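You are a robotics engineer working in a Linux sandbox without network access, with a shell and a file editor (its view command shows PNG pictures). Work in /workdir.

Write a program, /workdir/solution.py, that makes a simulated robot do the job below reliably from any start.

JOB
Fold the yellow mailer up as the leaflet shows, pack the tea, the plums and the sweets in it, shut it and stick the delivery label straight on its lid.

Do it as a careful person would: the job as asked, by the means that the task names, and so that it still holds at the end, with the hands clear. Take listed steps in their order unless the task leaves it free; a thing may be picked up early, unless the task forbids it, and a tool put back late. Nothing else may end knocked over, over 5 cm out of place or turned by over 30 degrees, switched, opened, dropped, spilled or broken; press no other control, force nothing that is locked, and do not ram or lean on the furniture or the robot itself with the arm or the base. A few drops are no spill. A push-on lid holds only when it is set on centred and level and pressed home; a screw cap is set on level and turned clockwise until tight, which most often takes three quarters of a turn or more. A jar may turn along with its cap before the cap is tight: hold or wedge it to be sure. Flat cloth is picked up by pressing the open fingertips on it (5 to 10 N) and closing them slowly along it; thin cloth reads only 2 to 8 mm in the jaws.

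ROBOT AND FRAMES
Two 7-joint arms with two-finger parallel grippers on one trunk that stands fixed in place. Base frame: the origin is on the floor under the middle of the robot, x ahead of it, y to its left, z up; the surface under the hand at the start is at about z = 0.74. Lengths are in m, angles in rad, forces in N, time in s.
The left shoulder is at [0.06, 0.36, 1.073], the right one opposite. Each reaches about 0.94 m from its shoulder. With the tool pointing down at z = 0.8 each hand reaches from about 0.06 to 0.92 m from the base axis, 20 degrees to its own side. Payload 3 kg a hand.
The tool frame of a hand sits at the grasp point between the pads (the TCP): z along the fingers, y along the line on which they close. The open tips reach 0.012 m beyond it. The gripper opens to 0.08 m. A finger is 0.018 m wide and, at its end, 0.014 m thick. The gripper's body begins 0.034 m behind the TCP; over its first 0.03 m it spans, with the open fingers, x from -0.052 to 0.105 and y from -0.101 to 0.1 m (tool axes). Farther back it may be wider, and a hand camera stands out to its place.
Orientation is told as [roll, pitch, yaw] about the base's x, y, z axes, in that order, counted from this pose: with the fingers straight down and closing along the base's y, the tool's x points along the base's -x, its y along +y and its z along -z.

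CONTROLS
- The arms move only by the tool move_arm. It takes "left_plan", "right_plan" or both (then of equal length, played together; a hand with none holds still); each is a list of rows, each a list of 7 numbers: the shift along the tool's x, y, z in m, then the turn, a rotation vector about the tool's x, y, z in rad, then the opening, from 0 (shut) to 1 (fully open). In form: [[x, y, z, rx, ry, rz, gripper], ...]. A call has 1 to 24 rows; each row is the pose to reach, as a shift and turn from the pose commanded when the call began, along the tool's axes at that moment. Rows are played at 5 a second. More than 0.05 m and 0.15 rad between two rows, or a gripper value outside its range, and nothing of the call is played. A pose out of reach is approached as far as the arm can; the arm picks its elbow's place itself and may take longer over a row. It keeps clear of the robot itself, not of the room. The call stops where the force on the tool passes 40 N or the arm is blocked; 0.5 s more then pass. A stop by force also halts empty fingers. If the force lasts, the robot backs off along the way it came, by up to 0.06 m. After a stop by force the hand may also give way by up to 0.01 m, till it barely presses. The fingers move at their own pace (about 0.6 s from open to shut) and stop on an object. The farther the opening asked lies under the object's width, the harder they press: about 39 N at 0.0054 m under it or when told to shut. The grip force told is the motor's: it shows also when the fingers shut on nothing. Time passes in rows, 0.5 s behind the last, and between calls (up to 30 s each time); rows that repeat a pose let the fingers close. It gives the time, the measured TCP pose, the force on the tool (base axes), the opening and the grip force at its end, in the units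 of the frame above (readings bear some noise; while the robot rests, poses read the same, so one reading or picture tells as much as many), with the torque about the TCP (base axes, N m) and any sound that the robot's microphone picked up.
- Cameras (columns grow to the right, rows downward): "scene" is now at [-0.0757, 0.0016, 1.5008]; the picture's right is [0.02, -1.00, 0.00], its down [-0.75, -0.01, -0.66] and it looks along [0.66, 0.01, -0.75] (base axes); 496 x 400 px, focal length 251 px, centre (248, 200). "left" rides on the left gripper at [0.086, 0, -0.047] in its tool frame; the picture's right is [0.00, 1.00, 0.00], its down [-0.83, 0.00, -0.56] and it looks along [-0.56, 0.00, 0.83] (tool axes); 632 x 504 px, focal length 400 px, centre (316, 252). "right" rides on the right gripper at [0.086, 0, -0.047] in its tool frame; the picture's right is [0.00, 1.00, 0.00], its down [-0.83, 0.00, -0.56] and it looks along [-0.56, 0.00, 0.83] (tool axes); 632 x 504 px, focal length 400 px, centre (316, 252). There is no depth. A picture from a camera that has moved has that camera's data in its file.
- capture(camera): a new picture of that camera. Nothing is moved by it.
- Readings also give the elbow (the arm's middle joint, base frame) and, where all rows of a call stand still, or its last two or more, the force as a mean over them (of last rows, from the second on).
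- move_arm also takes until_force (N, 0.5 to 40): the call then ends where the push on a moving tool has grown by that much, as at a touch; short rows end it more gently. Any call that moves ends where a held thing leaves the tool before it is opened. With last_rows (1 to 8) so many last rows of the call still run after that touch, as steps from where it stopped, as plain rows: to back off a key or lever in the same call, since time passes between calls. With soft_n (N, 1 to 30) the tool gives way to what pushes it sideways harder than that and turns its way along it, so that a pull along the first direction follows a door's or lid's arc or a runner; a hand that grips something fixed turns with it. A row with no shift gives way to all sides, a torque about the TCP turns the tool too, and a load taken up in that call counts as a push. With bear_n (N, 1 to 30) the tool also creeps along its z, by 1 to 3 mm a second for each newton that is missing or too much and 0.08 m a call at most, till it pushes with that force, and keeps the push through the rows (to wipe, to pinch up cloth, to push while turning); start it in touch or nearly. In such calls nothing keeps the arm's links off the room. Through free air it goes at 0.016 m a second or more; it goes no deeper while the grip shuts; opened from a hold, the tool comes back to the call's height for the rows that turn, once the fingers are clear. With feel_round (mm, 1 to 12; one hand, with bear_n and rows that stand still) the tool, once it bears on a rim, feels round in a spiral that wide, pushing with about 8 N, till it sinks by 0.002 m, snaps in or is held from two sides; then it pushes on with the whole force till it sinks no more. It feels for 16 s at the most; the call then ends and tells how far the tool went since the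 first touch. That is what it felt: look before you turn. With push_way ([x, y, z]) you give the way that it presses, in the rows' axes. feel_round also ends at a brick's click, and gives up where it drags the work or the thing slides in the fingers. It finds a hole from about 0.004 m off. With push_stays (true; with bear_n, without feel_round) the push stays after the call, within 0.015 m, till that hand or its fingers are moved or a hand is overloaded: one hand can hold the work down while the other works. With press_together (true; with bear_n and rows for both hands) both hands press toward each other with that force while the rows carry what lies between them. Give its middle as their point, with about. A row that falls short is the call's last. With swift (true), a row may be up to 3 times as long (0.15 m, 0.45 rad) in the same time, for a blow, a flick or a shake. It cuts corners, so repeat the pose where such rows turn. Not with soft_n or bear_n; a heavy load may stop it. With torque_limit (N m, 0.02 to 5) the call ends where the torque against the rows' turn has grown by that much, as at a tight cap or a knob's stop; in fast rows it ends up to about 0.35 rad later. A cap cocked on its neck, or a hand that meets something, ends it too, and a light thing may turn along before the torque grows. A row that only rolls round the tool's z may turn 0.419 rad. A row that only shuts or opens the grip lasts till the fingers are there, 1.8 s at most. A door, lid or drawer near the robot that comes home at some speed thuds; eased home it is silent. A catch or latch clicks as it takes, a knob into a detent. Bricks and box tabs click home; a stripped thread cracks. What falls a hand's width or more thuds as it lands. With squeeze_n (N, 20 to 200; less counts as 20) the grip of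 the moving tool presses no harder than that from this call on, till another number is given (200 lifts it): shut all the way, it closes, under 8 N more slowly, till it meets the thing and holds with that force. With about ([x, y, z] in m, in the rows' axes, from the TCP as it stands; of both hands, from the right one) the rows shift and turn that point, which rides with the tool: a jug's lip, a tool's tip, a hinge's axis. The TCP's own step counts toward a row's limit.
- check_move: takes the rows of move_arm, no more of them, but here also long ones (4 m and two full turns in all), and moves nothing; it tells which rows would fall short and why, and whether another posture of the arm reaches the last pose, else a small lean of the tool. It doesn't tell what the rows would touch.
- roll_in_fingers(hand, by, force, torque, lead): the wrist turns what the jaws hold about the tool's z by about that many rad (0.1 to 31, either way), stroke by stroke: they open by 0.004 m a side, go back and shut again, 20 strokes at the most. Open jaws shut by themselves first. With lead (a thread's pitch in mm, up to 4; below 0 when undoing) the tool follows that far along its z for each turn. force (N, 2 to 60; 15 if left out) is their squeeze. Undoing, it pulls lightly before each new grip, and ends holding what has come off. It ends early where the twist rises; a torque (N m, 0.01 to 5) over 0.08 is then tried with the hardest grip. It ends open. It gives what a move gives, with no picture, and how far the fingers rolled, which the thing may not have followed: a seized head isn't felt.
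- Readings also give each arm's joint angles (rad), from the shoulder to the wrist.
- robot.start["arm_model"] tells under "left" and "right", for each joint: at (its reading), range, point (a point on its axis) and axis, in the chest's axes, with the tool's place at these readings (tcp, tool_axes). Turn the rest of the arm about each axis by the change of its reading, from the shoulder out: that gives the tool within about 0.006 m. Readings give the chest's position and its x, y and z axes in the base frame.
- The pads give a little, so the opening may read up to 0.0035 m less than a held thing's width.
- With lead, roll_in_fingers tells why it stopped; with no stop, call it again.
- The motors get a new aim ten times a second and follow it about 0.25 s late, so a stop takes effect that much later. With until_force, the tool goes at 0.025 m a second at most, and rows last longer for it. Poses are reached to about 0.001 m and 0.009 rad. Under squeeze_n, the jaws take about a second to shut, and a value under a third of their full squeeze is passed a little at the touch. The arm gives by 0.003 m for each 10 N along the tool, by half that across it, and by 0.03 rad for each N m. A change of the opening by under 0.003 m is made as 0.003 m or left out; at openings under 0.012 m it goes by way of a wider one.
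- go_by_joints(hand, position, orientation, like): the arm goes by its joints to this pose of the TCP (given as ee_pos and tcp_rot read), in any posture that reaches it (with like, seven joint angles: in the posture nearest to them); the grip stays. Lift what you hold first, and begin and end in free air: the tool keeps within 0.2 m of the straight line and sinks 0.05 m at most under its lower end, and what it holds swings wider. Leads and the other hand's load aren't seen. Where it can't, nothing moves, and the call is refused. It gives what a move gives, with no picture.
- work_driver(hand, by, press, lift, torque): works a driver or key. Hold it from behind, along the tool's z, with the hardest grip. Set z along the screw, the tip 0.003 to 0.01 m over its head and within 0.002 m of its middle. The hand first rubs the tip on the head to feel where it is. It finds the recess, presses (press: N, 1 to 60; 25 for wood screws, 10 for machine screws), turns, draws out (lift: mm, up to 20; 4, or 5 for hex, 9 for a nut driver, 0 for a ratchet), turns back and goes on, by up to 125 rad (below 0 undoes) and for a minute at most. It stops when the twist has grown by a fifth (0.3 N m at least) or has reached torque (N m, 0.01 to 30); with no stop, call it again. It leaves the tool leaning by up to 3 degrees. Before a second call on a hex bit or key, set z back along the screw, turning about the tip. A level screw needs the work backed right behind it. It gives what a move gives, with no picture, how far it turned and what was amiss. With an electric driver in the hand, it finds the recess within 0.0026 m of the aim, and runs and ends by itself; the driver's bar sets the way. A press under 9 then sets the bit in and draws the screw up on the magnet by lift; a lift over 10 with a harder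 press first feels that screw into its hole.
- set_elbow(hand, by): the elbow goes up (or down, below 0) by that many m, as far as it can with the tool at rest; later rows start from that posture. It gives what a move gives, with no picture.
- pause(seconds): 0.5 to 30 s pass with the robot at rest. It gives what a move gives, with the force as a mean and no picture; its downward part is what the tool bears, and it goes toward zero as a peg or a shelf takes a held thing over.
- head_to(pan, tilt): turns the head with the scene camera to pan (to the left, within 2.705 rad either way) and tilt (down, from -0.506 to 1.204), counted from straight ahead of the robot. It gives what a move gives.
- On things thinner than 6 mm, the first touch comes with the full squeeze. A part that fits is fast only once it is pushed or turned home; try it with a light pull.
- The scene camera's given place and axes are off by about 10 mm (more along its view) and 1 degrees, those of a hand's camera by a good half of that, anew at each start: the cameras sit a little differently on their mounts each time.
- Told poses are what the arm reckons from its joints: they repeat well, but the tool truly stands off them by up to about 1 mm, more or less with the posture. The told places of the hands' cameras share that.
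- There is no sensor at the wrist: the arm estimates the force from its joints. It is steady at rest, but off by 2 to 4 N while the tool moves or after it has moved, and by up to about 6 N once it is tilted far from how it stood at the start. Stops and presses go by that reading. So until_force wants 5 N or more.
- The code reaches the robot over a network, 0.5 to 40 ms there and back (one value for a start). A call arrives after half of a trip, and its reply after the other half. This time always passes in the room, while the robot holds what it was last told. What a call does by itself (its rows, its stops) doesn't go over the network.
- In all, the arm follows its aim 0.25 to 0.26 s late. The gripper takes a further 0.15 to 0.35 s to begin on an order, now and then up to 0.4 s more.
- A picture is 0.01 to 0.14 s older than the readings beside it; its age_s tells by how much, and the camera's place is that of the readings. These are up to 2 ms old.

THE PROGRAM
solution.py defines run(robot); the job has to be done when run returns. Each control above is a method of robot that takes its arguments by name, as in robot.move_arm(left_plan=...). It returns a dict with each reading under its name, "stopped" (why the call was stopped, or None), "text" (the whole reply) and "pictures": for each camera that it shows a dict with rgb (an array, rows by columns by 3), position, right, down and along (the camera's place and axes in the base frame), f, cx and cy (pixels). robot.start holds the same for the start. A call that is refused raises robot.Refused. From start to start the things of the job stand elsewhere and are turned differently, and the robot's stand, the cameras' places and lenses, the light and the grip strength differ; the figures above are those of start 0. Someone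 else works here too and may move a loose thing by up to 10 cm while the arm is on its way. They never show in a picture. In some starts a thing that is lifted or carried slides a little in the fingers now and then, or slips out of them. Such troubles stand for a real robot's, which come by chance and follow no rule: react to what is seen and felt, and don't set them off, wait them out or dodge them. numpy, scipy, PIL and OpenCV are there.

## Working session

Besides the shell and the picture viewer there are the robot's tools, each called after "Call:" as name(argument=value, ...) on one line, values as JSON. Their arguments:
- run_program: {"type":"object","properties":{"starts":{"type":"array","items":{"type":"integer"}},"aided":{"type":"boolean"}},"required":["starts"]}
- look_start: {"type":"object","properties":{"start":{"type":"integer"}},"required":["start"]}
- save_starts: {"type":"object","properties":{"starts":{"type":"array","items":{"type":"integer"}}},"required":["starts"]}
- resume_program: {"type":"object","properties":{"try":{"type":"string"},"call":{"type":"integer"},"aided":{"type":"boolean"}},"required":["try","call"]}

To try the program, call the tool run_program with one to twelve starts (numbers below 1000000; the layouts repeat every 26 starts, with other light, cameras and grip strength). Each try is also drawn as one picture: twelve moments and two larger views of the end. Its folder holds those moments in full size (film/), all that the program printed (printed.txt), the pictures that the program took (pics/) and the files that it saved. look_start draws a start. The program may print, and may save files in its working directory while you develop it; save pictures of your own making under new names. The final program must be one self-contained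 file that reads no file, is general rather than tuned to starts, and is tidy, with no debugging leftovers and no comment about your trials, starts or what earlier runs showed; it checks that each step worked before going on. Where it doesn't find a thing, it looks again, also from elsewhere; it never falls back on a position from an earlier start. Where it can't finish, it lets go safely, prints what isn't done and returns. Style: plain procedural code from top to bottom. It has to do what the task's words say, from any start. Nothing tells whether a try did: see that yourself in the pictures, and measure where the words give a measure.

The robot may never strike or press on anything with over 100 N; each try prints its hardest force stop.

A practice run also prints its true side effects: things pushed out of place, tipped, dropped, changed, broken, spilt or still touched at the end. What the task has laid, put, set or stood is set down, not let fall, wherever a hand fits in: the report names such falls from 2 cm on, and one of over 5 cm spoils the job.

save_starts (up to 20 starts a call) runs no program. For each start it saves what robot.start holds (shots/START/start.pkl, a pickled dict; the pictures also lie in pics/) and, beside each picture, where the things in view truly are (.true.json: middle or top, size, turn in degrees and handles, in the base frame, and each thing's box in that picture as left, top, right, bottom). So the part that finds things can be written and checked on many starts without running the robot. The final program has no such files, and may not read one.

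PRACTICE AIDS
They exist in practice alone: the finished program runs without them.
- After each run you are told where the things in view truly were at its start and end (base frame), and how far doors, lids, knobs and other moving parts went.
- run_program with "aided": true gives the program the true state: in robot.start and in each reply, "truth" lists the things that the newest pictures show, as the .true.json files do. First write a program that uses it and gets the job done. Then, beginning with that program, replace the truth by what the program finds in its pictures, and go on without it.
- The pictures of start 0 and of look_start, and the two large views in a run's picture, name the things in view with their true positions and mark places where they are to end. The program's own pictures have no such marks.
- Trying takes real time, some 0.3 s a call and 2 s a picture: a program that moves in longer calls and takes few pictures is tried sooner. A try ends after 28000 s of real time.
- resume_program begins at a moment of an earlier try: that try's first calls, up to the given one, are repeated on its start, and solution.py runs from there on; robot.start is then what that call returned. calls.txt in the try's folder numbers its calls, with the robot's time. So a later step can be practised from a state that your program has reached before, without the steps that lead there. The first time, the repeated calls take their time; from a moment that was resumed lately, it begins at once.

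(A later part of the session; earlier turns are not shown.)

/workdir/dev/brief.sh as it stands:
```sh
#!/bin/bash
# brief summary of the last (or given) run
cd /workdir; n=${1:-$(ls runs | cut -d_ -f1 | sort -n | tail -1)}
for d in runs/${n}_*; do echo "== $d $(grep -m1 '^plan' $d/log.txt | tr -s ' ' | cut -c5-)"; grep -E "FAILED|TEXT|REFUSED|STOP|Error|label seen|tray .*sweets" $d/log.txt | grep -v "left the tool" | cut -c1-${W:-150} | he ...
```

Call:
run_program(starts=[29,42,49,27,44,48], aided=true)

```text
start 29: the program ran to its end; ended at 866 s after 492 calls; force stops 5, the hardest at 56 N; side effects: none; picture: runs/075_start29/film.png
truly, at the start (base frame, m): yellow mailer middle [0.382, 0.125, 0.741], turned -122.0 degrees; tea middle [0.569, 0.54, 0.752], turned 124.0 degrees; yellow mailer inside top [0.385, 0.123, 0.743], turned -122.0 degrees; plums middle [0.309, 0.339, 0.751], turned 44.0 degrees; sweets middle [0.428, 0.414, 0.749], turned 96.0 degrees; delivery label middle [0.412, -0.296, 0.815], turned -99.0 degrees; yellow mailer tuck flap middle [0.6, -0.012, 0.741], turned to -0.0 degrees (shut 90.0, open 0.0); yellow mailer lid middle [0.53, 0.032, 0.741], turned to -0.0 degrees (shut 90.0, open 0.0); leaflet middle [0.838, 0.005, 0.873], turned -109.0 degrees; yellow mailer left lid wing middle [0.589, 0.124, 0.741], turned to 0.0 degrees (shut 90.0, open 0.0); yellow mailer back wall middle [0.457, 0.078, 0.741], turned to -0.0 degrees (shut 90.0, open 0.0); yellow mailer right lid wing middle [0.472, -0.061, 0.741], turned to 0.0 degrees (shut 90.0, open 0.0); yellow mailer left back ear middle [0.52, 0.181, 0.741], turned to 0.0 degrees (shut 90.0, open 0.0); yellow mailer right back ear middle [0.391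, -0.023, 0.741], turned to 0.0 degrees (shut 90.0, open 0.0); yellow mailer left inner wall middle [0.487, 0.291, 0.741], turned to 0.0 degrees (shut 90.0, open 0.0); yellow mailer left outer wall middle [0.451, 0.234, 0.741], turned to -0.0 degrees (shut 90.0, open 0.0)
truly, at the end (base frame, m): yellow mailer middle [0.554, 0.244, 0.741], turned -101.0 degrees; tea middle [0.569, 0.54, 0.752], turned 124.0 degrees; yellow mailer inside top [0.558, 0.243, 0.743], turned -101.0 degrees; plums middle [0.365, 0.526, 0.751], turned 44.0 degrees; sweets middle [0.459, 0.6, 0.749], turned 97.0 degrees; delivery label middle [0.412, -0.296, 0.815], turned -99.0 degrees; yellow mailer right inner wall middle [0.525, 0.098, 0.813], turned to 46.7 degrees (shut 90.0, open 0.0); yellow mailer left lid wing middle [0.663, 0.334, 0.855], turned to 0.7 degrees (shut 90.0, open 0.0); yellow mailer left front ear middle [0.533, 0.349, 0.776], turned to 81.8 degrees (shut 90.0, open 0.0); yellow mailer right wall top middle [0.525, 0.097, 0.781], turned to 12.1 degrees (shut 90.0, open 0.0); yellow mailer left inner wall middle [0.591, 0.437, 0.742], turned to 0.3 degrees (shut 90.0, open 0.0); yellow mailer left wall top middle [0.585, 0.404, 0.742], turned to 0.2 degrees (shut 90.0, open 0.0); yellow mailer right lid wing middle [0.622, 0.119, 0.854], turned to -0.6 degrees (shut 90.0, open 0.0); yellow mailer left back ear middle [0.613, 0.333, 0.777], turned to 82.6 degrees (shut 90.0, open 0.0); yellow mailer right front ear middle [0.495, 0.155, 0.776], turned to 81.0 degrees (shut 90.0, open 0.0); yellow mailer left outer wall middle [0.579, 0.371, 0.742], turned to 0.0 degrees (shut 90.0, open 0.0)
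truly, parts that move: yellow mailer tuck flap turns from 90 (shut) to 0 (open) degrees: -0 at the start, -0 to -0 on the way, 0 at the end; yellow mailer lid turns from 90 (shut) to 0 (open) degrees: -0 at the start, -0.7 to 8.6 on the way, -0.1 at the end; yellow mailer left lid wing turns from 90 (shut) to 0 (open) degrees: 0 at the start, 0 to 5.4 on the way, 0.7 at the end; yellow mailer back wall turns from 90 (shut) to 0 (open) degrees: -0 at the start, -0 to 92.4 on the way, 73.9 at the end; yellow mailer right lid wing turns from 90 (shut) to 0 (open) degrees: 0 at the start, -0.6 to 0 on the way, -0.6 at the end; yellow mailer left back ear turns from 90 (shut) to 0 (open) degrees: 0 at the start, 0 to 162.3 on the way, 82.6 at the end; yellow mailer right back ear turns from 90 (shut) to 0 (open) degrees: 0 at the start, 0 to 161.8 on the way, 87.5 at the end; yellow mailer left inner wall turns from 90 (shut) to 0 (open) degrees: 0 at the start, 0 to 0.7 on the way, 0.3 at the end
Once more, as stopped in row 4 (left hand): the force on the tool passed its limit at 49 N (the readings are from after the stop); the commanded pose is now the measured one.
Once more, as stopped in row 3 (right hand): the force on the tool passed its limit at 54 N (the readings are from after the stop); the commanded pose is now the measured one.
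Once more, as stopped in row 4 (right hand): the force on the tool passed its limit at 53 N (the readings are from after the stop); the commanded pose is now the measured one.
Once more, as the tabs did not click home.
Once more, as stopped in row 2 (right hand): the force on the tool passed its limit at 52 N (the readings are from after the stop); the commanded pose is now the measured one.
Not done: folding the side walls and all that follows it, as stopped in row 4 (right hand): the force on the tool passed its limit at 56 N (the readings are from after the stop); the commanded pose is now the measured one.

start 42: the program ran to its end; ended at 934 s after 518 calls; force stops 3, the hardest at 47 N; side effects: none; picture: runs/075_start42/film.png
truly, at the start (base frame, m): yellow mailer middle [0.401, 0.136, 0.741], turned -110.0 degrees; tea middle [0.562, 0.379, 0.752], turned -129.0 degrees; yellow mailer inside top [0.405, 0.134, 0.743], turned -110.0 degrees; plums middle [0.488, 0.54, 0.751], turned -101.0 degrees; sweets middle [0.373, 0.371, 0.749], turned -26.0 degrees; delivery label middle [0.537, -0.215, 0.815], turned -123.0 degrees; yellow mailer left inner wall middle [0.467, 0.32, 0.741], turned to 0.0 degrees (shut 90.0, open 0.0); yellow mailer left wall top middle [0.456, 0.289, 0.741], turned to 0.0 degrees (shut 90.0, open 0.0); yellow mailer left front ear middle [0.36, 0.278, 0.741], turned to -0.0 degrees (shut 90.0, open 0.0); yellow mailer left outer wall middle [0.444, 0.257, 0.741], turned to -0.0 degrees (shut 90.0, open 0.0); yellow mailer right lid wing middle [0.53, -0.026, 0.741], turned to 0.0 degrees (shut 90.0, open 0.0); yellow mailer tuck flap middle [0.644, 0.049, 0.741], turned to -0.0 degrees (shut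 90.0, open 0.0); yellow mailer left back ear middle [0.523, 0.22, 0.741], turned to 0.0 degrees (shut 90.0, open 0.0); yellow mailer lid middle [0.566, 0.077, 0.741], turned to -0.0 degrees (shut 90.0, open 0.0); yellow mailer right back ear middle [0.443, -0.007, 0.741], turned to 0.0 degrees (shut 90.0, open 0.0); yellow mailer back wall middle [0.484, 0.106, 0.741], turned to -0.0 degrees (shut 90.0, open 0.0)
truly, at the end (base frame, m): yellow mailer middle [0.52, 0.272, 0.742], turned -97.0 degrees; tea middle [0.72, 0.49, 0.752], turned -129.0 degrees; yellow mailer inside top [0.524, 0.271, 0.743], turned -97.0 degrees; plums middle [0.488, 0.54, 0.751], turned -101.0 degrees; sweets middle [0.369, 0.536, 0.749], turned -26.0 degrees; delivery label middle [0.537, -0.215, 0.815], turned -123.0 degrees; yellow mailer left lid wing middle [0.622, 0.37, 0.855], turned to 1.5 degrees (shut 90.0, open 0.0); yellow mailer right inner wall middle [0.505, 0.144, 0.808], turned to 18.6 degrees (shut 90.0, open 0.0); yellow mailer right lid wing middle [0.596, 0.153, 0.855], turned to 0.7 degrees (shut 90.0, open 0.0); yellow mailer right wall top middle [0.503, 0.126, 0.78], turned to 71.1 degrees (shut 90.0, open 0.0); yellow mailer left front ear middle [0.492, 0.374, 0.776], turned to 82.7 degrees (shut 90.0, open 0.0); yellow mailer left inner wall middle [0.543, 0.467, 0.742], turned to 0.3 degrees (shut 90.0, open 0.0); yellow mailer left wall top middle [0.539, 0.434, 0.742], turned to 0.3 degrees (shut 90.0, open 0.0); yellow mailer right front ear middle [0.468, 0.179, 0.776], turned to 81.3 degrees (shut 90.0, open 0.0); yellow mailer left back ear middle [0.572, 0.365, 0.777], turned to 82.3 degrees (shut 90.0, open 0.0); yellow mailer right outer wall middle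 [0.505, 0.15, 0.759], turned to 35.6 degrees (shut 90.0, open 0.0)
truly, parts that move: yellow mailer left inner wall turns from 90 (shut) to 0 (open) degrees: 0 at the start, 0 to 0.7 on the way, 0.3 at the end; yellow mailer left wall top turns from 90 (shut) to 0 (open) degrees: 0 at the start, -0.3 to 0.4 on the way, 0.3 at the end; yellow mailer left front ear turns from 90 (shut) to 0 (open) degrees: -0 at the start, -0 to 162.7 on the way, 82.7 at the end; yellow mailer left outer wall turns from 90 (shut) to 0 (open) degrees: -0 at the start, -1.2 to 3.7 on the way, -0 at the end; yellow mailer right lid wing turns from 90 (shut) to 0 (open) degrees: 0 at the start, 0 to 4.7 on the way, 0.7 at the end; yellow mailer tuck flap turns from 90 (shut) to 0 (open) degrees: -0 at the start, -0 to -0 on the way, 0 at the end; yellow mailer left back ear turns from 90 (shut) to 0 (open) degrees: 0 at the start, -0.4 to 162.3 on the way, 82.3 at the end; yellow mailer lid turns from 90 (shut) to 0 (open) degrees: -0 at the start, -0.9 to 7.7 on the way, -0 at the end
Once more, as stopped in row 4 (right hand): the force on the tool passed its limit at 45 N (the readings are from after the stop); the commanded pose is now the measured one.
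Once more, as stopped in row 4 (right hand): the force on the tool passed its limit at 47 N (the readings are from after the stop); the commanded pose is now the measured one.
Once more, as the tabs did not click home.
Once more, as the tabs did not click home.
Not done: folding the side walls and all that follows it, as stopped in row 6 (right hand): the force on the tool passed its limit at 42 N (the readings are from after the stop); the commanded pose is now the measured one.

start 49: the program ran to its end; ended at 464 s after 276 calls; force stops 0; side effects: none; picture: runs/075_start49/film.png
truly, at the start (base frame, m): yellow mailer middle [0.539, 0.122, 0.741], turned -74.0 degrees; tea middle [0.6, 0.364, 0.752], turned 102.0 degrees; yellow mailer inside top [0.542, 0.123, 0.743], turned -74.0 degrees; plums middle [0.543, 0.462, 0.751], turned 142.0 degrees; sweets middle [0.754, 0.51, 0.749], turned -38.0 degrees; delivery label middle [0.69, -0.155, 0.815], turned -58.0 degrees; yellow mailer right outer wall middle [0.574, -0.002, 0.741], turned to -0.0 degrees (shut 90.0, open 0.0); yellow mailer right wall top middle [0.584, -0.034, 0.741], turned to 0.0 degrees (shut 90.0, open 0.0); yellow mailer right inner wall middle [0.593, -0.066, 0.741], turned to 0.0 degrees (shut 90.0, open 0.0); yellow mailer right back ear middle [0.655, 0.03, 0.741], turned to 0.0 degrees (shut 90.0, open 0.0); yellow mailer right front ear middle [0.488, -0.017, 0.741], turned to -0.0 degrees (shut 90.0, open 0.0); yellow mailer left inner wall middle [0.485, 0.311, 0.741], turned to 0.0 degrees (shut 90.0, open 0.0); label feeder middle [0.727, -0.132, 0.777], turned -58.0 degrees; yellow mailer left wall top middle [0.494, 0.279, 0.741], turned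 to 0.0 degrees (shut 90.0, open 0.0); yellow mailer back wall middle [0.623, 0.146, 0.741], turned to -0.0 degrees (shut 90.0, open 0.0); yellow mailer front wall middle [0.454, 0.098, 0.741], turned to 0.0 degrees (shut 90.0, open 0.0)
truly, at the end (base frame, m): yellow mailer middle [0.529, 0.141, 0.742], turned -113.0 degrees; tea middle [0.638, 0.549, 0.752], turned 101.0 degrees; yellow mailer inside top [0.533, 0.139, 0.743], turned -113.0 degrees; plums middle [0.543, 0.462, 0.751], turned 142.0 degrees; sweets middle [0.754, 0.51, 0.749], turned -38.0 degrees; yellow mailer left front ear middle [0.524, 0.251, 0.779], turned to 81.3 degrees (shut 90.0, open 0.0); yellow mailer right front ear middle [0.416, 0.059, 0.767], turned to -0.1 degrees (shut 90.0, open 0.0); yellow mailer right inner wall middle [0.452, -0.039, 0.743], turned to 0.6 degrees (shut 90.0, open 0.0); yellow mailer left inner wall middle [0.607, 0.321, 0.742], turned to 0.3 degrees (shut 90.0, open 0.0); yellow mailer right lid wing middle [0.599, -0.008, 0.839], turned to -0.4 degrees (shut 90.0, open 0.0); yellow mailer left lid wing middle [0.685, 0.193, 0.84], turned to 1.4 degrees (shut 90.0, open 0.0); yellow mailer right wall top middle [0.465, -0.009, 0.742], turned to 0.2 degrees (shut 90.0, open 0.0); yellow mailer left wall top middle [0.594, 0.291, 0.742], turned to -0.3 degrees (shut 90.0, open 0.0); yellow mailer right back ear middle [0.538, 0.016, 0.777], turned to 49.9 degrees (shut 90.0, open 0.0); yellow mailer left back ear middle [0.617, 0.211, 0.78], turned to 82.1 degrees (shut 90.0, open 0.0); yellow mailer right outer wall middle [0.478, 0.023, 0.742], turned to 0.4 degrees (shut 90.0, open 0.0)
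truly, parts that move: yellow mailer right outer wall turns from 90 (shut) to 0 (open) degrees: -0 at the start, -0 to 1.3 on the way, 0.4 at the end; yellow mailer right wall top turns from 90 (shut) to 0 (open) degrees: 0 at the start, -0.5 to 0.2 on the way, 0.2 at the end; yellow mailer right inner wall turns from 90 (shut) to 0 (open) degrees: 0 at the start, 0 to 0.6 on the way, 0.6 at the end; yellow mailer right back ear turns from 90 (shut) to 0 (open) degrees: 0 at the start, 0 to 89.5 on the way, 49.9 at the end; yellow mailer right front ear turns from 90 (shut) to 0 (open) degrees: -0 at the start, -0.1 to -0 on the way, -0.1 at the end; yellow mailer left inner wall turns from 90 (shut) to 0 (open) degrees: 0 at the start, 0 to 1.5 on the way, 0.3 at the end; yellow mailer left wall top turns from 90 (shut) to 0 (open) degrees: 0 at the start, -0.4 to 1.6 on the way, -0.3 at the end; yellow mailer back wall turns from 90 (shut) to 0 (open) degrees: -0 at the start, -0 to 85.6 on the way, 56.4 at the end
Once more, as stopped in row 8 (right hand): the arm was blocked (forearm on something outside); the commanded pose is now the measured one.
Once more, as the right hand fell short.
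Once more, as the right hand fell short.
Once more, as the right hand fell short.
Not done: folding the ears in and all that follows it, as the right hand fell short.

start 27: the program ran to its end; ended at 909 s after 504 calls; force stops 1, the hardest at 40 N; side effects: none; picture: runs/075_start27/film.png
truly, at the start (base frame, m): yellow mailer middle [0.476, -0.002, 0.741], turned -68.0 degrees; tea middle [0.777, 0.216, 0.752], turned 145.0 degrees; yellow mailer inside top [0.48, -0.001, 0.743], turned -68.0 degrees; plums middle [0.676, 0.196, 0.751], turned 94.0 degrees; sweets middle [0.591, 0.322, 0.749], turned 145.0 degrees; delivery label middle [0.664, -0.417, 0.815], turned -76.0 degrees; yellow mailer right inner wall middle [0.549, -0.184, 0.741], turned to 0.0 degrees (shut 90.0, open 0.0); yellow mailer right wall top middle [0.537, -0.153, 0.741], turned to 0.0 degrees (shut 90.0, open 0.0); yellow mailer right outer wall middle [0.524, -0.122, 0.741], turned to -0.0 degrees (shut 90.0, open 0.0); yellow mailer left inner wall middle [0.403, 0.18, 0.741], turned to 0.0 degrees (shut 90.0, open 0.0); yellow mailer left back ear middle [0.511, 0.142, 0.741], turned to 0.0 degrees (shut 90.0, open 0.0); yellow mailer right front ear middle [0.44, -0.146, 0.741], turned to -0.0 degrees (shut 90.0, open 0.0); yellow mailer left wall top middle [0.415, 0.149, 0.741], turned to 0.0 degrees (shut 90.0, open 0.0); yellow mailer left lid wing middle [0.598, 0.165, 0.741], turned to 0.0 degrees (shut 90.0, open 0.0); yellow mailer left outer wall middle [0.428, 0.118, 0.741], turned to -0.0 degrees (shut 90.0, open 0.0); yellow mailer right back ear middle [0.601, -0.082, 0.741], turned to 0.0 degrees (shut 90.0, open 0.0)
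truly, at the end (base frame, m): delivery label middle [0.473, -0.036, 0.802], turned -88.0 degrees; yellow mailer left wall top middle [0.475, 0.078, 0.803], turned to 90.4 degrees (shut 90.0, open 0.0); yellow mailer right wall top middle [0.482, -0.112, 0.803], turned to 79.1 degrees (shut 90.0, open 0.0); yellow mailer left outer wall middle [0.475, 0.081, 0.772], turned to 89.5 degrees (shut 90.0, open 0.0); yellow mailer left lid wing middle [0.476, 0.068, 0.778], turned to 95.0 degrees (shut 90.0, open 0.0); yellow mailer left inner wall middle [0.475, 0.074, 0.772], turned to 88.9 degrees (shut 90.0, open 0.0); yellow mailer right outer wall middle [0.482, -0.116, 0.772], turned to 89.6 degrees (shut 90.0, open 0.0); yellow mailer right lid wing middle [0.482, -0.103, 0.778], turned to 92.7 degrees (shut 90.0, open 0.0); yellow mailer right inner wall middle [0.481, -0.109, 0.774], turned to 100.1 degrees (shut 90.0, open 0.0); yellow mailer lid middle [0.479, -0.017, 0.8], turned to 91.5 degrees (shut 90.0, open 0.0); yellow mailer front wall middle [0.42, -0.019, 0.772], turned to 89.4 degrees (shut 90.0, open 0.0); yellow mailer tuck flap middle [0.423, -0.019, 0.771], turned to 88.1 degrees (shut 90.0, open 0.0); yellow mailer back wall middle [0.535, -0.015, 0.772], turned to 90.9 degrees (shut 90.0, open 0.0); label feeder middle [0.706, -0.406, 0.777], turned -76.0 degrees
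truly, parts that move: yellow mailer right inner wall turns from 90 (shut) to 0 (open) degrees: 0 at the start, 0 to 140.6 on the way, 100.1 at the end; yellow mailer right wall top turns from 90 (shut) to 0 (open) degrees: 0 at the start, -0.3 to 80.6 on the way, 79.1 at the end; yellow mailer right outer wall turns from 90 (shut) to 0 (open) degrees: -0 at the start, -0.6 to 90.6 on the way, 89.6 at the end; yellow mailer left inner wall turns from 90 (shut) to 0 (open) degrees: 0 at the start, 0 to 140.9 on the way, 88.9 at the end; yellow mailer left back ear turns from 90 (shut) to 0 (open) degrees: 0 at the start, 0 to 159.7 on the way, 90 at the end; yellow mailer right front ear turns from 90 (shut) to 0 (open) degrees: -0 at the start, -0 to 160.8 on the way, 89.5 at the end; yellow mailer left wall top turns from 90 (shut) to 0 (open) degrees: 0 at the start, -0.3 to 91.8 on the way, 90.4 at the end; yellow mailer left lid wing turns from 90 (shut) to 0 (open) degrees: 0 at the start, 0 to 170.2 on the way, 95 at the end
Once more, as stopped in row 2 (left hand): the force on the tool passed its limit at 40 N (the readings are from after the stop); the commanded pose is now the measured one.
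The mailer is folded, packed, shut and labelled.

start 44: the program ran to its end; ended at 498 s after 287 calls; force stops 1, the hardest at 53 N; side effects: none; picture: runs/075_start44/film.png
truly, at the start (base frame, m): yellow mailer middle [0.451, -0.092, 0.741], turned -7.0 degrees; tea middle [0.604, 0.25, 0.752], turned -108.0 degrees; yellow mailer inside top [0.451, -0.088, 0.743], turned -7.0 degrees; plums middle [0.384, 0.438, 0.751], turned -92.0 degrees; sweets middle [0.307, 0.25, 0.749], turned -113.0 degrees; delivery label middle [0.57, -0.345, 0.815], turned -116.0 degrees; yellow mailer tuck flap middle [0.481, 0.163, 0.741], turned to -0.0 degrees (shut 90.0, open 0.0); yellow mailer lid middle [0.471, 0.081, 0.741], turned to -0.0 degrees (shut 90.0, open 0.0); yellow mailer right lid wing middle [0.58, 0.069, 0.741], turned to 0.0 degrees (shut 90.0, open 0.0); yellow mailer left lid wing middle [0.363, 0.095, 0.741], turned to 0.0 degrees (shut 90.0, open 0.0); label feeder middle [0.608, -0.364, 0.777], turned -116.0 degrees; yellow mailer back wall middle [0.461, -0.005, 0.741], turned to -0.0 degrees (shut 90.0, open 0.0); yellow mailer right front ear middle [0.56, -0.192, 0.741], turned to -0.0 degrees (shut 90.0, open 0.0); yellow mailer right inner wall middle [0.646, -0.115, 0.741], turned to 0.0 degrees (shut 90.0, open 0.0); yellow mailer right wall top middle [0.613, -0.111, 0.741], turned to 0.0 degrees (shut 90.0, open 0.0); yellow mailer right back ear middle [0.581, -0.02, 0.741], turned to 0.0 degrees (shut 90.0, open 0.0)
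truly, at the end (base frame, m): yellow mailer middle [0.523, 0.101, 0.742], turned -108.0 degrees; tea middle [0.743, 0.367, 0.752], turned -108.0 degrees; yellow mailer inside top [0.527, 0.099, 0.743], turned -108.0 degrees; plums middle [0.384, 0.438, 0.751], turned -92.0 degrees; sweets middle [0.493, 0.432, 0.749], turned -113.0 degrees; delivery label middle [0.57, -0.345, 0.815], turned -116.0 degrees; yellow mailer left front ear middle [0.508, 0.209, 0.779], turned to 81.8 degrees (shut 90.0, open 0.0); yellow mailer right front ear middle [0.419, 0.008, 0.768], turned to 0.0 degrees (shut 90.0, open 0.0); yellow mailer left inner wall middle [0.583, 0.287, 0.742], turned to 0.3 degrees (shut 90.0, open 0.0); yellow mailer left lid wing middle [0.67, 0.168, 0.842], turned to 1.3 degrees (shut 90.0, open 0.0); yellow mailer right inner wall middle [0.463, -0.086, 0.742], turned to 0.1 degrees (shut 90.0, open 0.0); yellow mailer right lid wing middle [0.603, -0.04, 0.842], turned to 0.1 degrees (shut 90.0, open 0.0); yellow mailer left wall top middle [0.573, 0.256, 0.742], turned to -0.3 degrees (shut 90.0, open 0.0); yellow mailer right wall top middle [0.473, -0.054, 0.742], turned to -0.2 degrees (shut 90.0, open 0.0); yellow mailer right back ear middle [0.542, -0.022, 0.777], turned to 51.3 degrees (shut 90.0, open 0.0); yellow mailer left back ear middle [0.602, 0.179, 0.78], turned to 81.8 degrees (shut 90.0, open 0.0)
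truly, parts that move: yellow mailer tuck flap turns from 90 (shut) to 0 (open) degrees: -0 at the start, -0 to -0 on the way, 0 at the end; yellow mailer lid turns from 90 (shut) to 0 (open) degrees: -0 at the start, -1.2 to 8.5 on the way, -1 at the end; yellow mailer right lid wing turns from 90 (shut) to 0 (open) degrees: 0 at the start, 0 to 0.1 on the way, 0.1 at the end; yellow mailer left lid wing turns from 90 (shut) to 0 (open) degrees: 0 at the start, 0 to 5.5 on the way, 1.3 at the end; yellow mailer back wall turns from 90 (shut) to 0 (open) degrees: -0 at the start, -0 to 79.1 on the way, 58.9 at the end; yellow mailer right front ear turns from 90 (shut) to 0 (open) degrees: -0 at the start, -0 to -0 on the way, 0 at the end; yellow mailer right inner wall turns from 90 (shut) to 0 (open) degrees: 0 at the start, 0 to 0.6 on the way, 0.1 at the end; yellow mailer right wall top turns from 90 (shut) to 0 (open) degrees: 0 at the start, -0.3 to 0.3 on the way, -0.2 at the end
Once more, as stopped in row 1 (right hand): the force on the tool passed its limit at 53 N (the readings are from after the stop); the commanded pose is now the measured one.
Once more, as the right hand fell short.
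Once more, as the right hand fell short.
Once more, as the right hand fell short.
Once more, as it found no way there; nothing moved.
Not done: folding the ears in and all that follows it, as the right hand fell short.

start 48: the program ran to its end; ended at 963 s after 537 calls; force stops 0; side effects: none; picture: runs/075_start48/film.png
truly, at the start (base frame, m): yellow mailer middle [0.46, 0.097, 0.741], turned -97.0 degrees; tea middle [0.634, 0.433, 0.752], turned 60.0 degrees; yellow mailer inside top [0.464, 0.096, 0.743], turned -97.0 degrees; plums middle [0.319, 0.364, 0.751], turned 56.0 degrees; sweets middle [0.551, 0.551, 0.749], turned 24.0 degrees; delivery label middle [0.541, -0.235, 0.815], turned -77.0 degrees; yellow mailer left inner wall middle [0.485, 0.291, 0.741], turned to 0.0 degrees (shut 90.0, open 0.0); yellow mailer left wall top middle [0.48, 0.258, 0.741], turned to 0.0 degrees (shut 90.0, open 0.0); yellow mailer left front ear middle [0.389, 0.227, 0.741], turned to -0.0 degrees (shut 90.0, open 0.0); yellow mailer left outer wall middle [0.476, 0.225, 0.741], turned to -0.0 degrees (shut 90.0, open 0.0); yellow mailer right outer wall middle [0.443, -0.031, 0.741], turned to -0.0 degrees (shut 90.0, open 0.0); yellow mailer back wall middle [0.547, 0.085, 0.741], turned to -0.0 degrees (shut 90.0, open 0.0); yellow mailer right back ear middle [0.53, -0.034, 0.741], turned to 0.0 degrees (shut 90.0, open 0.0); yellow mailer right wall top middle [0.439, -0.065, 0.741], turned to 0.0 degrees (shut 90.0, open 0.0); yellow mailer left back ear middle [0.561, 0.205, 0.741], turned to 0.0 degrees (shut 90.0, open 0.0); yellow mailer front wall middle [0.373, 0.108, 0.741], turned to 0.0 degrees (shut 90.0, open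 0.0)
truly, at the end (base frame, m): delivery label middle [0.549, 0.181, 0.802], turned -110.0 degrees; yellow mailer left wall top middle [0.592, 0.287, 0.803], turned to 80.5 degrees (shut 90.0, open 0.0); yellow mailer right wall top middle [0.528, 0.108, 0.802], turned to 91.6 degrees (shut 90.0, open 0.0); yellow mailer left outer wall middle [0.593, 0.291, 0.772], turned to 89.6 degrees (shut 90.0, open 0.0); yellow mailer left lid wing middle [0.59, 0.279, 0.778], turned to 91.9 degrees (shut 90.0, open 0.0); yellow mailer left inner wall middle [0.591, 0.284, 0.774], turned to 98.7 degrees (shut 90.0, open 0.0); yellow mailer right outer wall middle [0.527, 0.105, 0.772], turned to 89.6 degrees (shut 90.0, open 0.0); yellow mailer right lid wing middle [0.533, 0.118, 0.778], turned to 96.4 degrees (shut 90.0, open 0.0); yellow mailer right inner wall middle [0.53, 0.112, 0.772], turned to 87.8 degrees (shut 90.0, open 0.0); yellow mailer lid middle [0.561, 0.198, 0.8], turned to 91.5 degrees (shut 90.0, open 0.0); yellow mailer front wall middle [0.506, 0.217, 0.772], turned to 89.4 degrees (shut 90.0, open 0.0); yellow mailer tuck flap middle [0.509, 0.216, 0.771], turned to 88.1 degrees (shut 90.0, open 0.0); yellow mailer back wall middle [0.614, 0.179, 0.772], turned to 90.9 degrees (shut 90.0, open 0.0); label feeder middle [0.583, -0.226, 0.777], turned -77.0 degrees
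truly, parts that move: yellow mailer left inner wall turns from 90 (shut) to 0 (open) degrees: 0 at the start, 0 to 140.4 on the way, 98.7 at the end; yellow mailer left wall top turns from 90 (shut) to 0 (open) degrees: 0 at the start, -0.3 to 80.8 on the way, 80.5 at the end; yellow mailer left front ear turns from 90 (shut) to 0 (open) degrees: -0 at the start, -0 to 162.5 on the way, 89.5 at the end; yellow mailer left outer wall turns from 90 (shut) to 0 (open) degrees: -0 at the start, -0.8 to 90.5 on the way, 89.6 at the end; yellow mailer right outer wall turns from 90 (shut) to 0 (open) degrees: -0 at the start, -0 to 90.6 on the way, 89.6 at the end; yellow mailer back wall turns from 90 (shut) to 0 (open) degrees: -0 at the start, -0 to 92.4 on the way, 90.9 at the end; yellow mailer right back ear turns from 90 (shut) to 0 (open) degrees: 0 at the start, 0 to 159.4 on the way, 89.5 at the end; yellow mailer right wall top turns from 90 (shut) to 0 (open) degrees: 0 at the start, -0.3 to 92.8 on the way, 91.6 at the end
The mailer is folded, packed, shut and labelled.
```

```bash
cd /workdir; dev/brief.sh
```

```text
== runs/075_start27  2.09 -1 -1 [ 0.437 -0.03 -90. ] [ 0.483 -0.02 -90. ] [ 0.483 -0.02 -90. ]
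   STOP 204 stopped in row 2 (left hand): the force on the tool passed its limit at 40 N (the readings are from after the 
   FAILED fold_side_wall (1,) stopped in row 2 (left hand): the force on the tool passed its limit at 40 N (the readings are from after the stop); the
    tray tea[-52, 3, 15] plums[51, 4, 14] sweets[2, 2, 12]
   label seen [18.5 -6.8] [62.  80.5] 0.0
   label seen [18.8 -6.2] [80.5 61.5] 90.0
t909 c504 DONE sticking the label on
== runs/075_start29  5.27 1 -1 [ 0.339 0.09 -90. ] [ 0.45 0.12 -90. ] [ 0.555 0.18 -108. ]
   TEXT 54 left hand out of reach, approached as far as the arm can: row 2 (row 2: the arm would meet the robot's body; short by 0.025 m and 0.0 rad)
   STOP 58 stopped in row 4 (left hand): the force on the tool passed its limit at 49 N (the readings are from after the 
   FAILED crease_back_wall () stopped in row 4 (left hand): the force on the tool passed its limit at 49 N (the readings are from after the stop); the
   STOP 279 stopped in row 3 (right hand): the force on the tool passed its limit at 54 N (the readings are from after the
   FAILED fold_side_wall (1,) stopped in row 3 (right hand): the force on the tool passed its limit at 54 N (the readings are from after the stop); th
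   STOP 316 stopped in row 4 (right hand): the force on the tool passed its limit at 53 N (the readings are from after the
   FAILED fold_side_wall (1,) stopped in row 4 (right hand): the force on the tool passed its limit at 53 N (the readings are from after the stop); th
   FAILED fold_side_wall (1,) the tabs did not click home
t394 c218 DONE folding the ears in
== runs/075_start42  7.73 1 1 [ 0.388 0.12 -90. ] [ 0.435 0.16 -90. ] [ 0.525 0.22 -102. ]
   STOP 247 stopped in row 4 (right hand): the force on the tool passed its limit at 45 N (the readings are from after the
   FAILED fold_side_wall (1,) stopped in row 4 (right hand): the force on the tool passed its limit at 45 N (the readings are from after the stop); th
   STOP 284 stopped in row 4 (right hand): the force on the tool passed its limit at 47 N (the readings are from after the
   FAILED fold_side_wall (1,) stopped in row 4 (right hand): the force on the tool passed its limit at 47 N (the readings are from after the stop); th
   FAILED fold_side_wall (1,) the tabs did not click home
   FAILED fold_side_wall (1,) the tabs did not click home
   STOP 511 stopped in row 6 (right hand): the force on the tool passed its limit at 42 N (the readings are from after the
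   FAILED fold_side_wall (1,) stopped in row 6 (right hand): the force on the tool passed its limit at 42 N (the readings are from after the stop); th
t350 c186 DONE folding the ears in
== runs/075_start44  8.76 -1 -1 [ 0.338 -0. -90. ] [ 0.48 0.12 -96. ] [ 0.525 0.1 -108. ]
   STOP 118 stopped in row 1 (right hand): the force on the tool passed its limit at 53 N (the readings are from after the
   FAILED raise_front_wall () stopped in row 1 (right hand): the force on the tool passed its limit at 53 N (the readings are from after the stop); th
   TEXT 213 right hand out of reach, approached as far as the arm can: row 1 (row 1: joint 5, 6 at its end (1 is at the shoulder); short by 0.005 m an
   FAILED fold_ears (1,) the right hand fell short
   TEXT 215 right hand out of reach, approached as far as the arm can: row 3 (row 3: joint 5, 6 at its end (1 is at the shoulder); short by 0.011 m an
   TEXT 216 right hand out of reach, approached as far as the arm can: row 1 (row 1: joint 5, 6 at its end (1 is at the shoulder); short by 0.023 m an
   TEXT 234 right hand out of reach, approached as far as the arm can: row 1 (row 1: joint 5, 6 at its end (1 is at the shoulder); short by 0.006 m an
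   FAILED fold_ears (1,) the right hand fell short
t376 c199 DONE folding the ears in
== runs/075_start48  4.79 1 -1 [ 0.337 0.06 -90. ] [ 0.495 0.18 -90. ] [ 0.555 0.2 -108. ]
    tray tea[-50, 2, 15] plums[51, 4, 14] sweets[3, 1, 12]
   label seen [19.8 -6. ] [81.  61.5] 90.0
   label seen [19.5 -6. ] [81. 61.] 90.0
t963 c537 DONE sticking the label on
== runs/075_start49  4.03 1 -1 [ 0.438 0.12 -90. ] [ 0.469 0.12 -90. ] [ 0.529 0.14 -114. ]
   STOP 185 stopped in row 8 (right hand): the arm was blocked (forearm on something outside); the commanded pose is now t
   FAILED fold_ears (1,) stopped in row 8 (right hand): the arm was blocked (forearm on something outside); the commanded pose is now the measured one
   TEXT 188 right hand out of reach, approached as far as the arm can: row 2 (row 2: joint 5, 6 at its end (1 is at the shoulder); short by 0.01 m and
   TEXT 206 right hand out of reach, approached as far as the arm can: row 1 (row 1: joint 5, 6 at its end (1 is at the shoulder); short by 0.009 m an
   FAILED fold_ears (1,) the right hand fell short
   TEXT 209 right hand out of reach, approached as far as the arm can: row 1 (row 1: joint 5, 6 at its end (1 is at the shoulder); short by 0.031 m an
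   TEXT 227 right hand out of reach, approached as far as the arm can: row 1 (row 1: joint 5, 6 at its end (1 is at the shoulder); short by 0.009 m an
   FAILED fold_ears (1,) the right hand fell short
t315 c172 DONE folding the ears in
```

```bash
cd /workdir; echo 29; grep -A32 -m1 "DONE folding the ears in" runs/075_start29/log.txt | tail -22 | tr -s ' ' | cut -c1-165;  sed -n '/t394 c218 DONE/,/STOP 279/p' runs/075_start29/log.txt | tr -s ' ' | cut -c1-165 | tail -14; echo 42; sed -n '/t350 c186 DONE/,/STOP 247/p' runs/075_start42/log.txt | tr -s ' ' | cut -c1-165
```

```text
29
t394 c218 DONE folding the ears in
t399 c224 LOOK3 fit0.94 at 0.554 0.181 -108 err[0.1,-0.1,0.1] || 
t404 c227 pinched front: M[-1,-0,-0]t0 front=72 | l[0,0,1]w2.7 
t405 c228 tipped: M[-1,-0,-0]t6 Lout=3 front=68 | l[-1,1,0]w2.7 
t412 c231 under: M[-1,-0,-0]t0 Lout=1 Rout=8 Rtop=4 Rinn=3 front=72 | l[1,1,3]w2.7 r[0,1,1]w79.6 
t415 c232 flap 42: M[-1,0,-0]t0 Rout=31 Rtop=11 Rinn=10 | l[-2,0,3]w2.7 r[2,1,3]w30.6 
t416 c233 flap up: M[-1,0,-0]t0 Rout=29 Rtop=7 Rinn=6 | l[-1,0,3]w2.7 r[1,0,2]w15.6 
t420 c235 raised: M[-1,0,-0]t0 Rout=75 Rtop=4 Rinn=3 Rfe=84 | l[-1,1,4]w2.7 r[4,-1,2]w2.7 
t422 c236 down: M[-1,-0,-0]t0 Rout=28 Rtop=11 Rinn=11 Rfe=81 | l[-1,0,4]w2.7 r[2,2,4]w2.7 
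t425 c237 bent: M[-0,-0,-0]t0 Rout=10 Rinn=86 | l[3,1,5]w2.7 r[-1,1,3]w2.7 
t431 c239 up: M[-1,-0,-0]t0 Rout=74 Rtop=1 Rinn=40 Rfe=83 | l[0,1,5]w2.7 r[4,1,6]w2.7 
t438 c243 flap rest: M[-1,-0,-0]t0 Rout=37 Rinn=49 Rfe=81 | l[-1,1,5]w2.7 r[1,1,2]w29.9 
t449 c252 LOOK3 fit0.93 at 0.554 0.183 -108 err[0.6,-0.5,0.1] Rout=37-0 Rinn=49+3 || 
t458 c256 B hover: M[-0,-1,-0]t0 | l[0,1,1]w79.9 
t466 c262 B bite: M[1,-0,-0]t0 lid=-1 back=85 Lfe=80 front=87 | l[-2,-2,21]w39.4 
t472 c265 B hover: M[1,1,-1]t0 back=74 Lfe=81 front=76 | l[1,0,0]w79.9 
t482 c272 B bite: M[2,3,-1]t0 back=88 Lbe=80 Lfe=78 front=89 | l[1,-1,4]w47.3 
t484 c273 B hold: M[2,3,-1]t0 | l[0,-1,24]w46.6 
t488 c274 corner: M[2,3,-1]t0 Rout=27 | l[1,0,21]w46.6 r[1,-1,4]w59.8 
t491 c275 outer up: M[2,3,-1]t0 Rbe=84 Rout=46 Rtop=4 Rinn=66 Rfe=86 | l[1,1,21]w46.6 r[1,1,4]w60.2 
t494 c276 beside: M[-12,4,-0]t0 Lbe=105 Lfe=103 Rout=32 Rtop=12 Rinn=114 | l[-3,1,19]w47.3 r[15,1,15]w60.9 
t495 c277 level: M[-19,4,-1]t0 Lbe=111 Rbe=89 Lfe=110 Rout=42 Rinn=110 Rfe=88 | l[-8,1,22]w46.6 r[20,-4,22]w45.9 
t431 c239 up: M[-1,-0,-0]t0 Rout=74 Rtop=1 Rinn=40 Rfe=83 | l[0,1,5]w2.7 r[4,1,6]w2.7 
t438 c243 flap rest: M[-1,-0,-0]t0 Rout=37 Rinn=49 Rfe=81 | l[-1,1,5]w2.7 r[1,1,2]w29.9 
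t449 c252 LOOK3 fit0.93 at 0.554 0.183 -108 err[0.6,-0.5,0.1] Rout=37-0 Rinn=49+3 || 
t458 c256 B hover: M[-0,-1,-0]t0 | l[0,1,1]w79.9 
t466 c262 B bite: M[1,-0,-0]t0 lid=-1 back=85 Lfe=80 front=87 | l[-2,-2,21]w39.4 
t472 c265 B hover: M[1,1,-1]t0 back=74 Lfe=81 front=76 | l[1,0,0]w79.9 
t482 c272 B bite: M[2,3,-1]t0 back=88 Lbe=80 Lfe=78 front=89 | l[1,-1,4]w47.3 
t484 c273 B hold: M[2,3,-1]t0 | l[0,-1,24]w46.6 
t488 c274 corner: M[2,3,-1]t0 Rout=27 | l[1,0,21]w46.6 r[1,-1,4]w59.8 
t491 c275 outer up: M[2,3,-1]t0 Rbe=84 Rout=46 Rtop=4 Rinn=66 Rfe=86 | l[1,1,21]w46.6 r[1,1,4]w60.2 
t494 c276 beside: M[-12,4,-0]t0 Lbe=105 Lfe=103 Rout=32 Rtop=12 Rinn=114 | l[-3,1,19]w47.3 r[15,1,15]w60.9 
t495 c277 level: M[-19,4,-1]t0 Lbe=111 Rbe=89 Lfe=110 Rout=42 Rinn=110 Rfe=88 | l[-8,1,22]w46.6 r[20,-4,22]w45.9 
t497 c278 t0: M[-20,4,-1]t0 Rout=45 | l[-8,1,24]w46.6 r[17,0,20]w41.8 
 STOP 279 stopped in row 3 (right hand): the force on the tool passed its limit at 54 N (the readings are from after the
42
t350 c186 DONE folding the ears in
t355 c192 LOOK3 fit0.96 at 0.525 0.221 -102 err[0.3,-0.2,0.1] || 
t360 c195 pinched front: M[-0,-0,-0]t0 front=72 | l[0,-4,0]w3.0 
t362 c196 tipped: M[-2,0,-0]t6 Lout=3 front=68 | l[2,-3,0]w3.0 
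t369 c199 under: M[-1,0,-0]t0 Lout=1 Rtop=4 Rinn=4 Rout=9 front=72 | l[2,-1,0]w3.0 r[0,0,0]w79.9 
t372 c200 flap 42: M[-1,0,-0]t0 Rtop=10 Rinn=9 Rout=32 | l[-1,-2,2]w3.0 r[0,-1,0]w30.5 
t373 c201 flap up: M[-1,0,-0]t0 Rtop=7 Rinn=6 Rout=29 | l[0,-1,3]w3.0 r[-1,0,2]w16.5 
t376 c203 raised: M[-1,0,-0]t0 Rtop=4 Rinn=3 Rout=75 Rfe=84 | l[0,-2,2]w3.0 r[0,-2,1]w3.0 
t378 c204 down: M[-1,0,-0]t0 Rtop=10 Rinn=11 Rout=29 Rfe=81 | l[-1,-2,1]w3.0 r[1,-1,5]w3.0 
t381 c205 bent: M[-0,1,-0]t0 Rinn=86 Rout=10 | l[2,-1,2]w3.0 r[-1,0,0]w3.0 
t388 c207 up: M[-1,0,-0]t0 Rtop=1 Rinn=40 Rout=74 Rfe=83 | l[-1,-2,1]w3.0 r[2,0,2]w3.0 
t394 c211 flap rest: M[-1,0,-0]t0 Rinn=49 Rout=37 Rfe=81 | l[-2,-2,1]w3.0 r[0,-1,-2]w30.0 
t406 c220 LOOK3 fit0.95 at 0.526 0.222 -102 err[0.6,0.4,0.2] Rout=37-0 Rinn=49+3 || 
t416 c224 B hover: M[1,-0,-0]t0 | l[0,-2,-1]w79.9 
t424 c230 B bite: M[1,-0,-0]t0 Lfe=79 Lbe=80 back=86 front=89 | l[-1,-3,20]w38.1 
t430 c233 B hover: M[2,-0,-0]t0 back=74 front=76 | l[0,-2,-1]w79.7 
t441 c240 B bite: M[2,-0,-0]t0 back=89 front=88 | l[0,-2,2]w47.0 
t443 c241 B hold: M[2,-0,-0]t0 | l[-2,-4,24]w45.6 
t447 c242 corner: M[2,-0,-0]t0 Rout=27 | l[-2,-4,22]w45.6 r[-1,0,2]w59.7 
t451 c243 outer up: M[2,-0,-0]t0 Rbe=86 Rtop=4 Rinn=61 Rout=50 Rfe=86 | l[-2,-3,21]w45.4 r[2,1,2]w59.7 
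t453 c244 beside: M[-14,2,-0]t0 Lfe=110 Lbe=113 Rbe=88 Rtop=13 Rinn=112 Rout=35 | l[-3,-2,20]w45.6 r[16,1,16]w61.3 
t454 c245 level: M[-16,2,-0]t0 Lfe=113 Rinn=107 Rout=49 Rfe=88 | l[-5,0,22]w45.6 r[22,-2,26]w46.7 
t457 c246 t0: M[-16,2,-0]t0 Lbe=115 Rout=52 | l[-6,-1,22]w45.6 r[15,-1,23]w43.2 
 STOP 247 stopped in row 4 (right hand): the force on the tool passed its limit at 45 N (the readings are from after the
```

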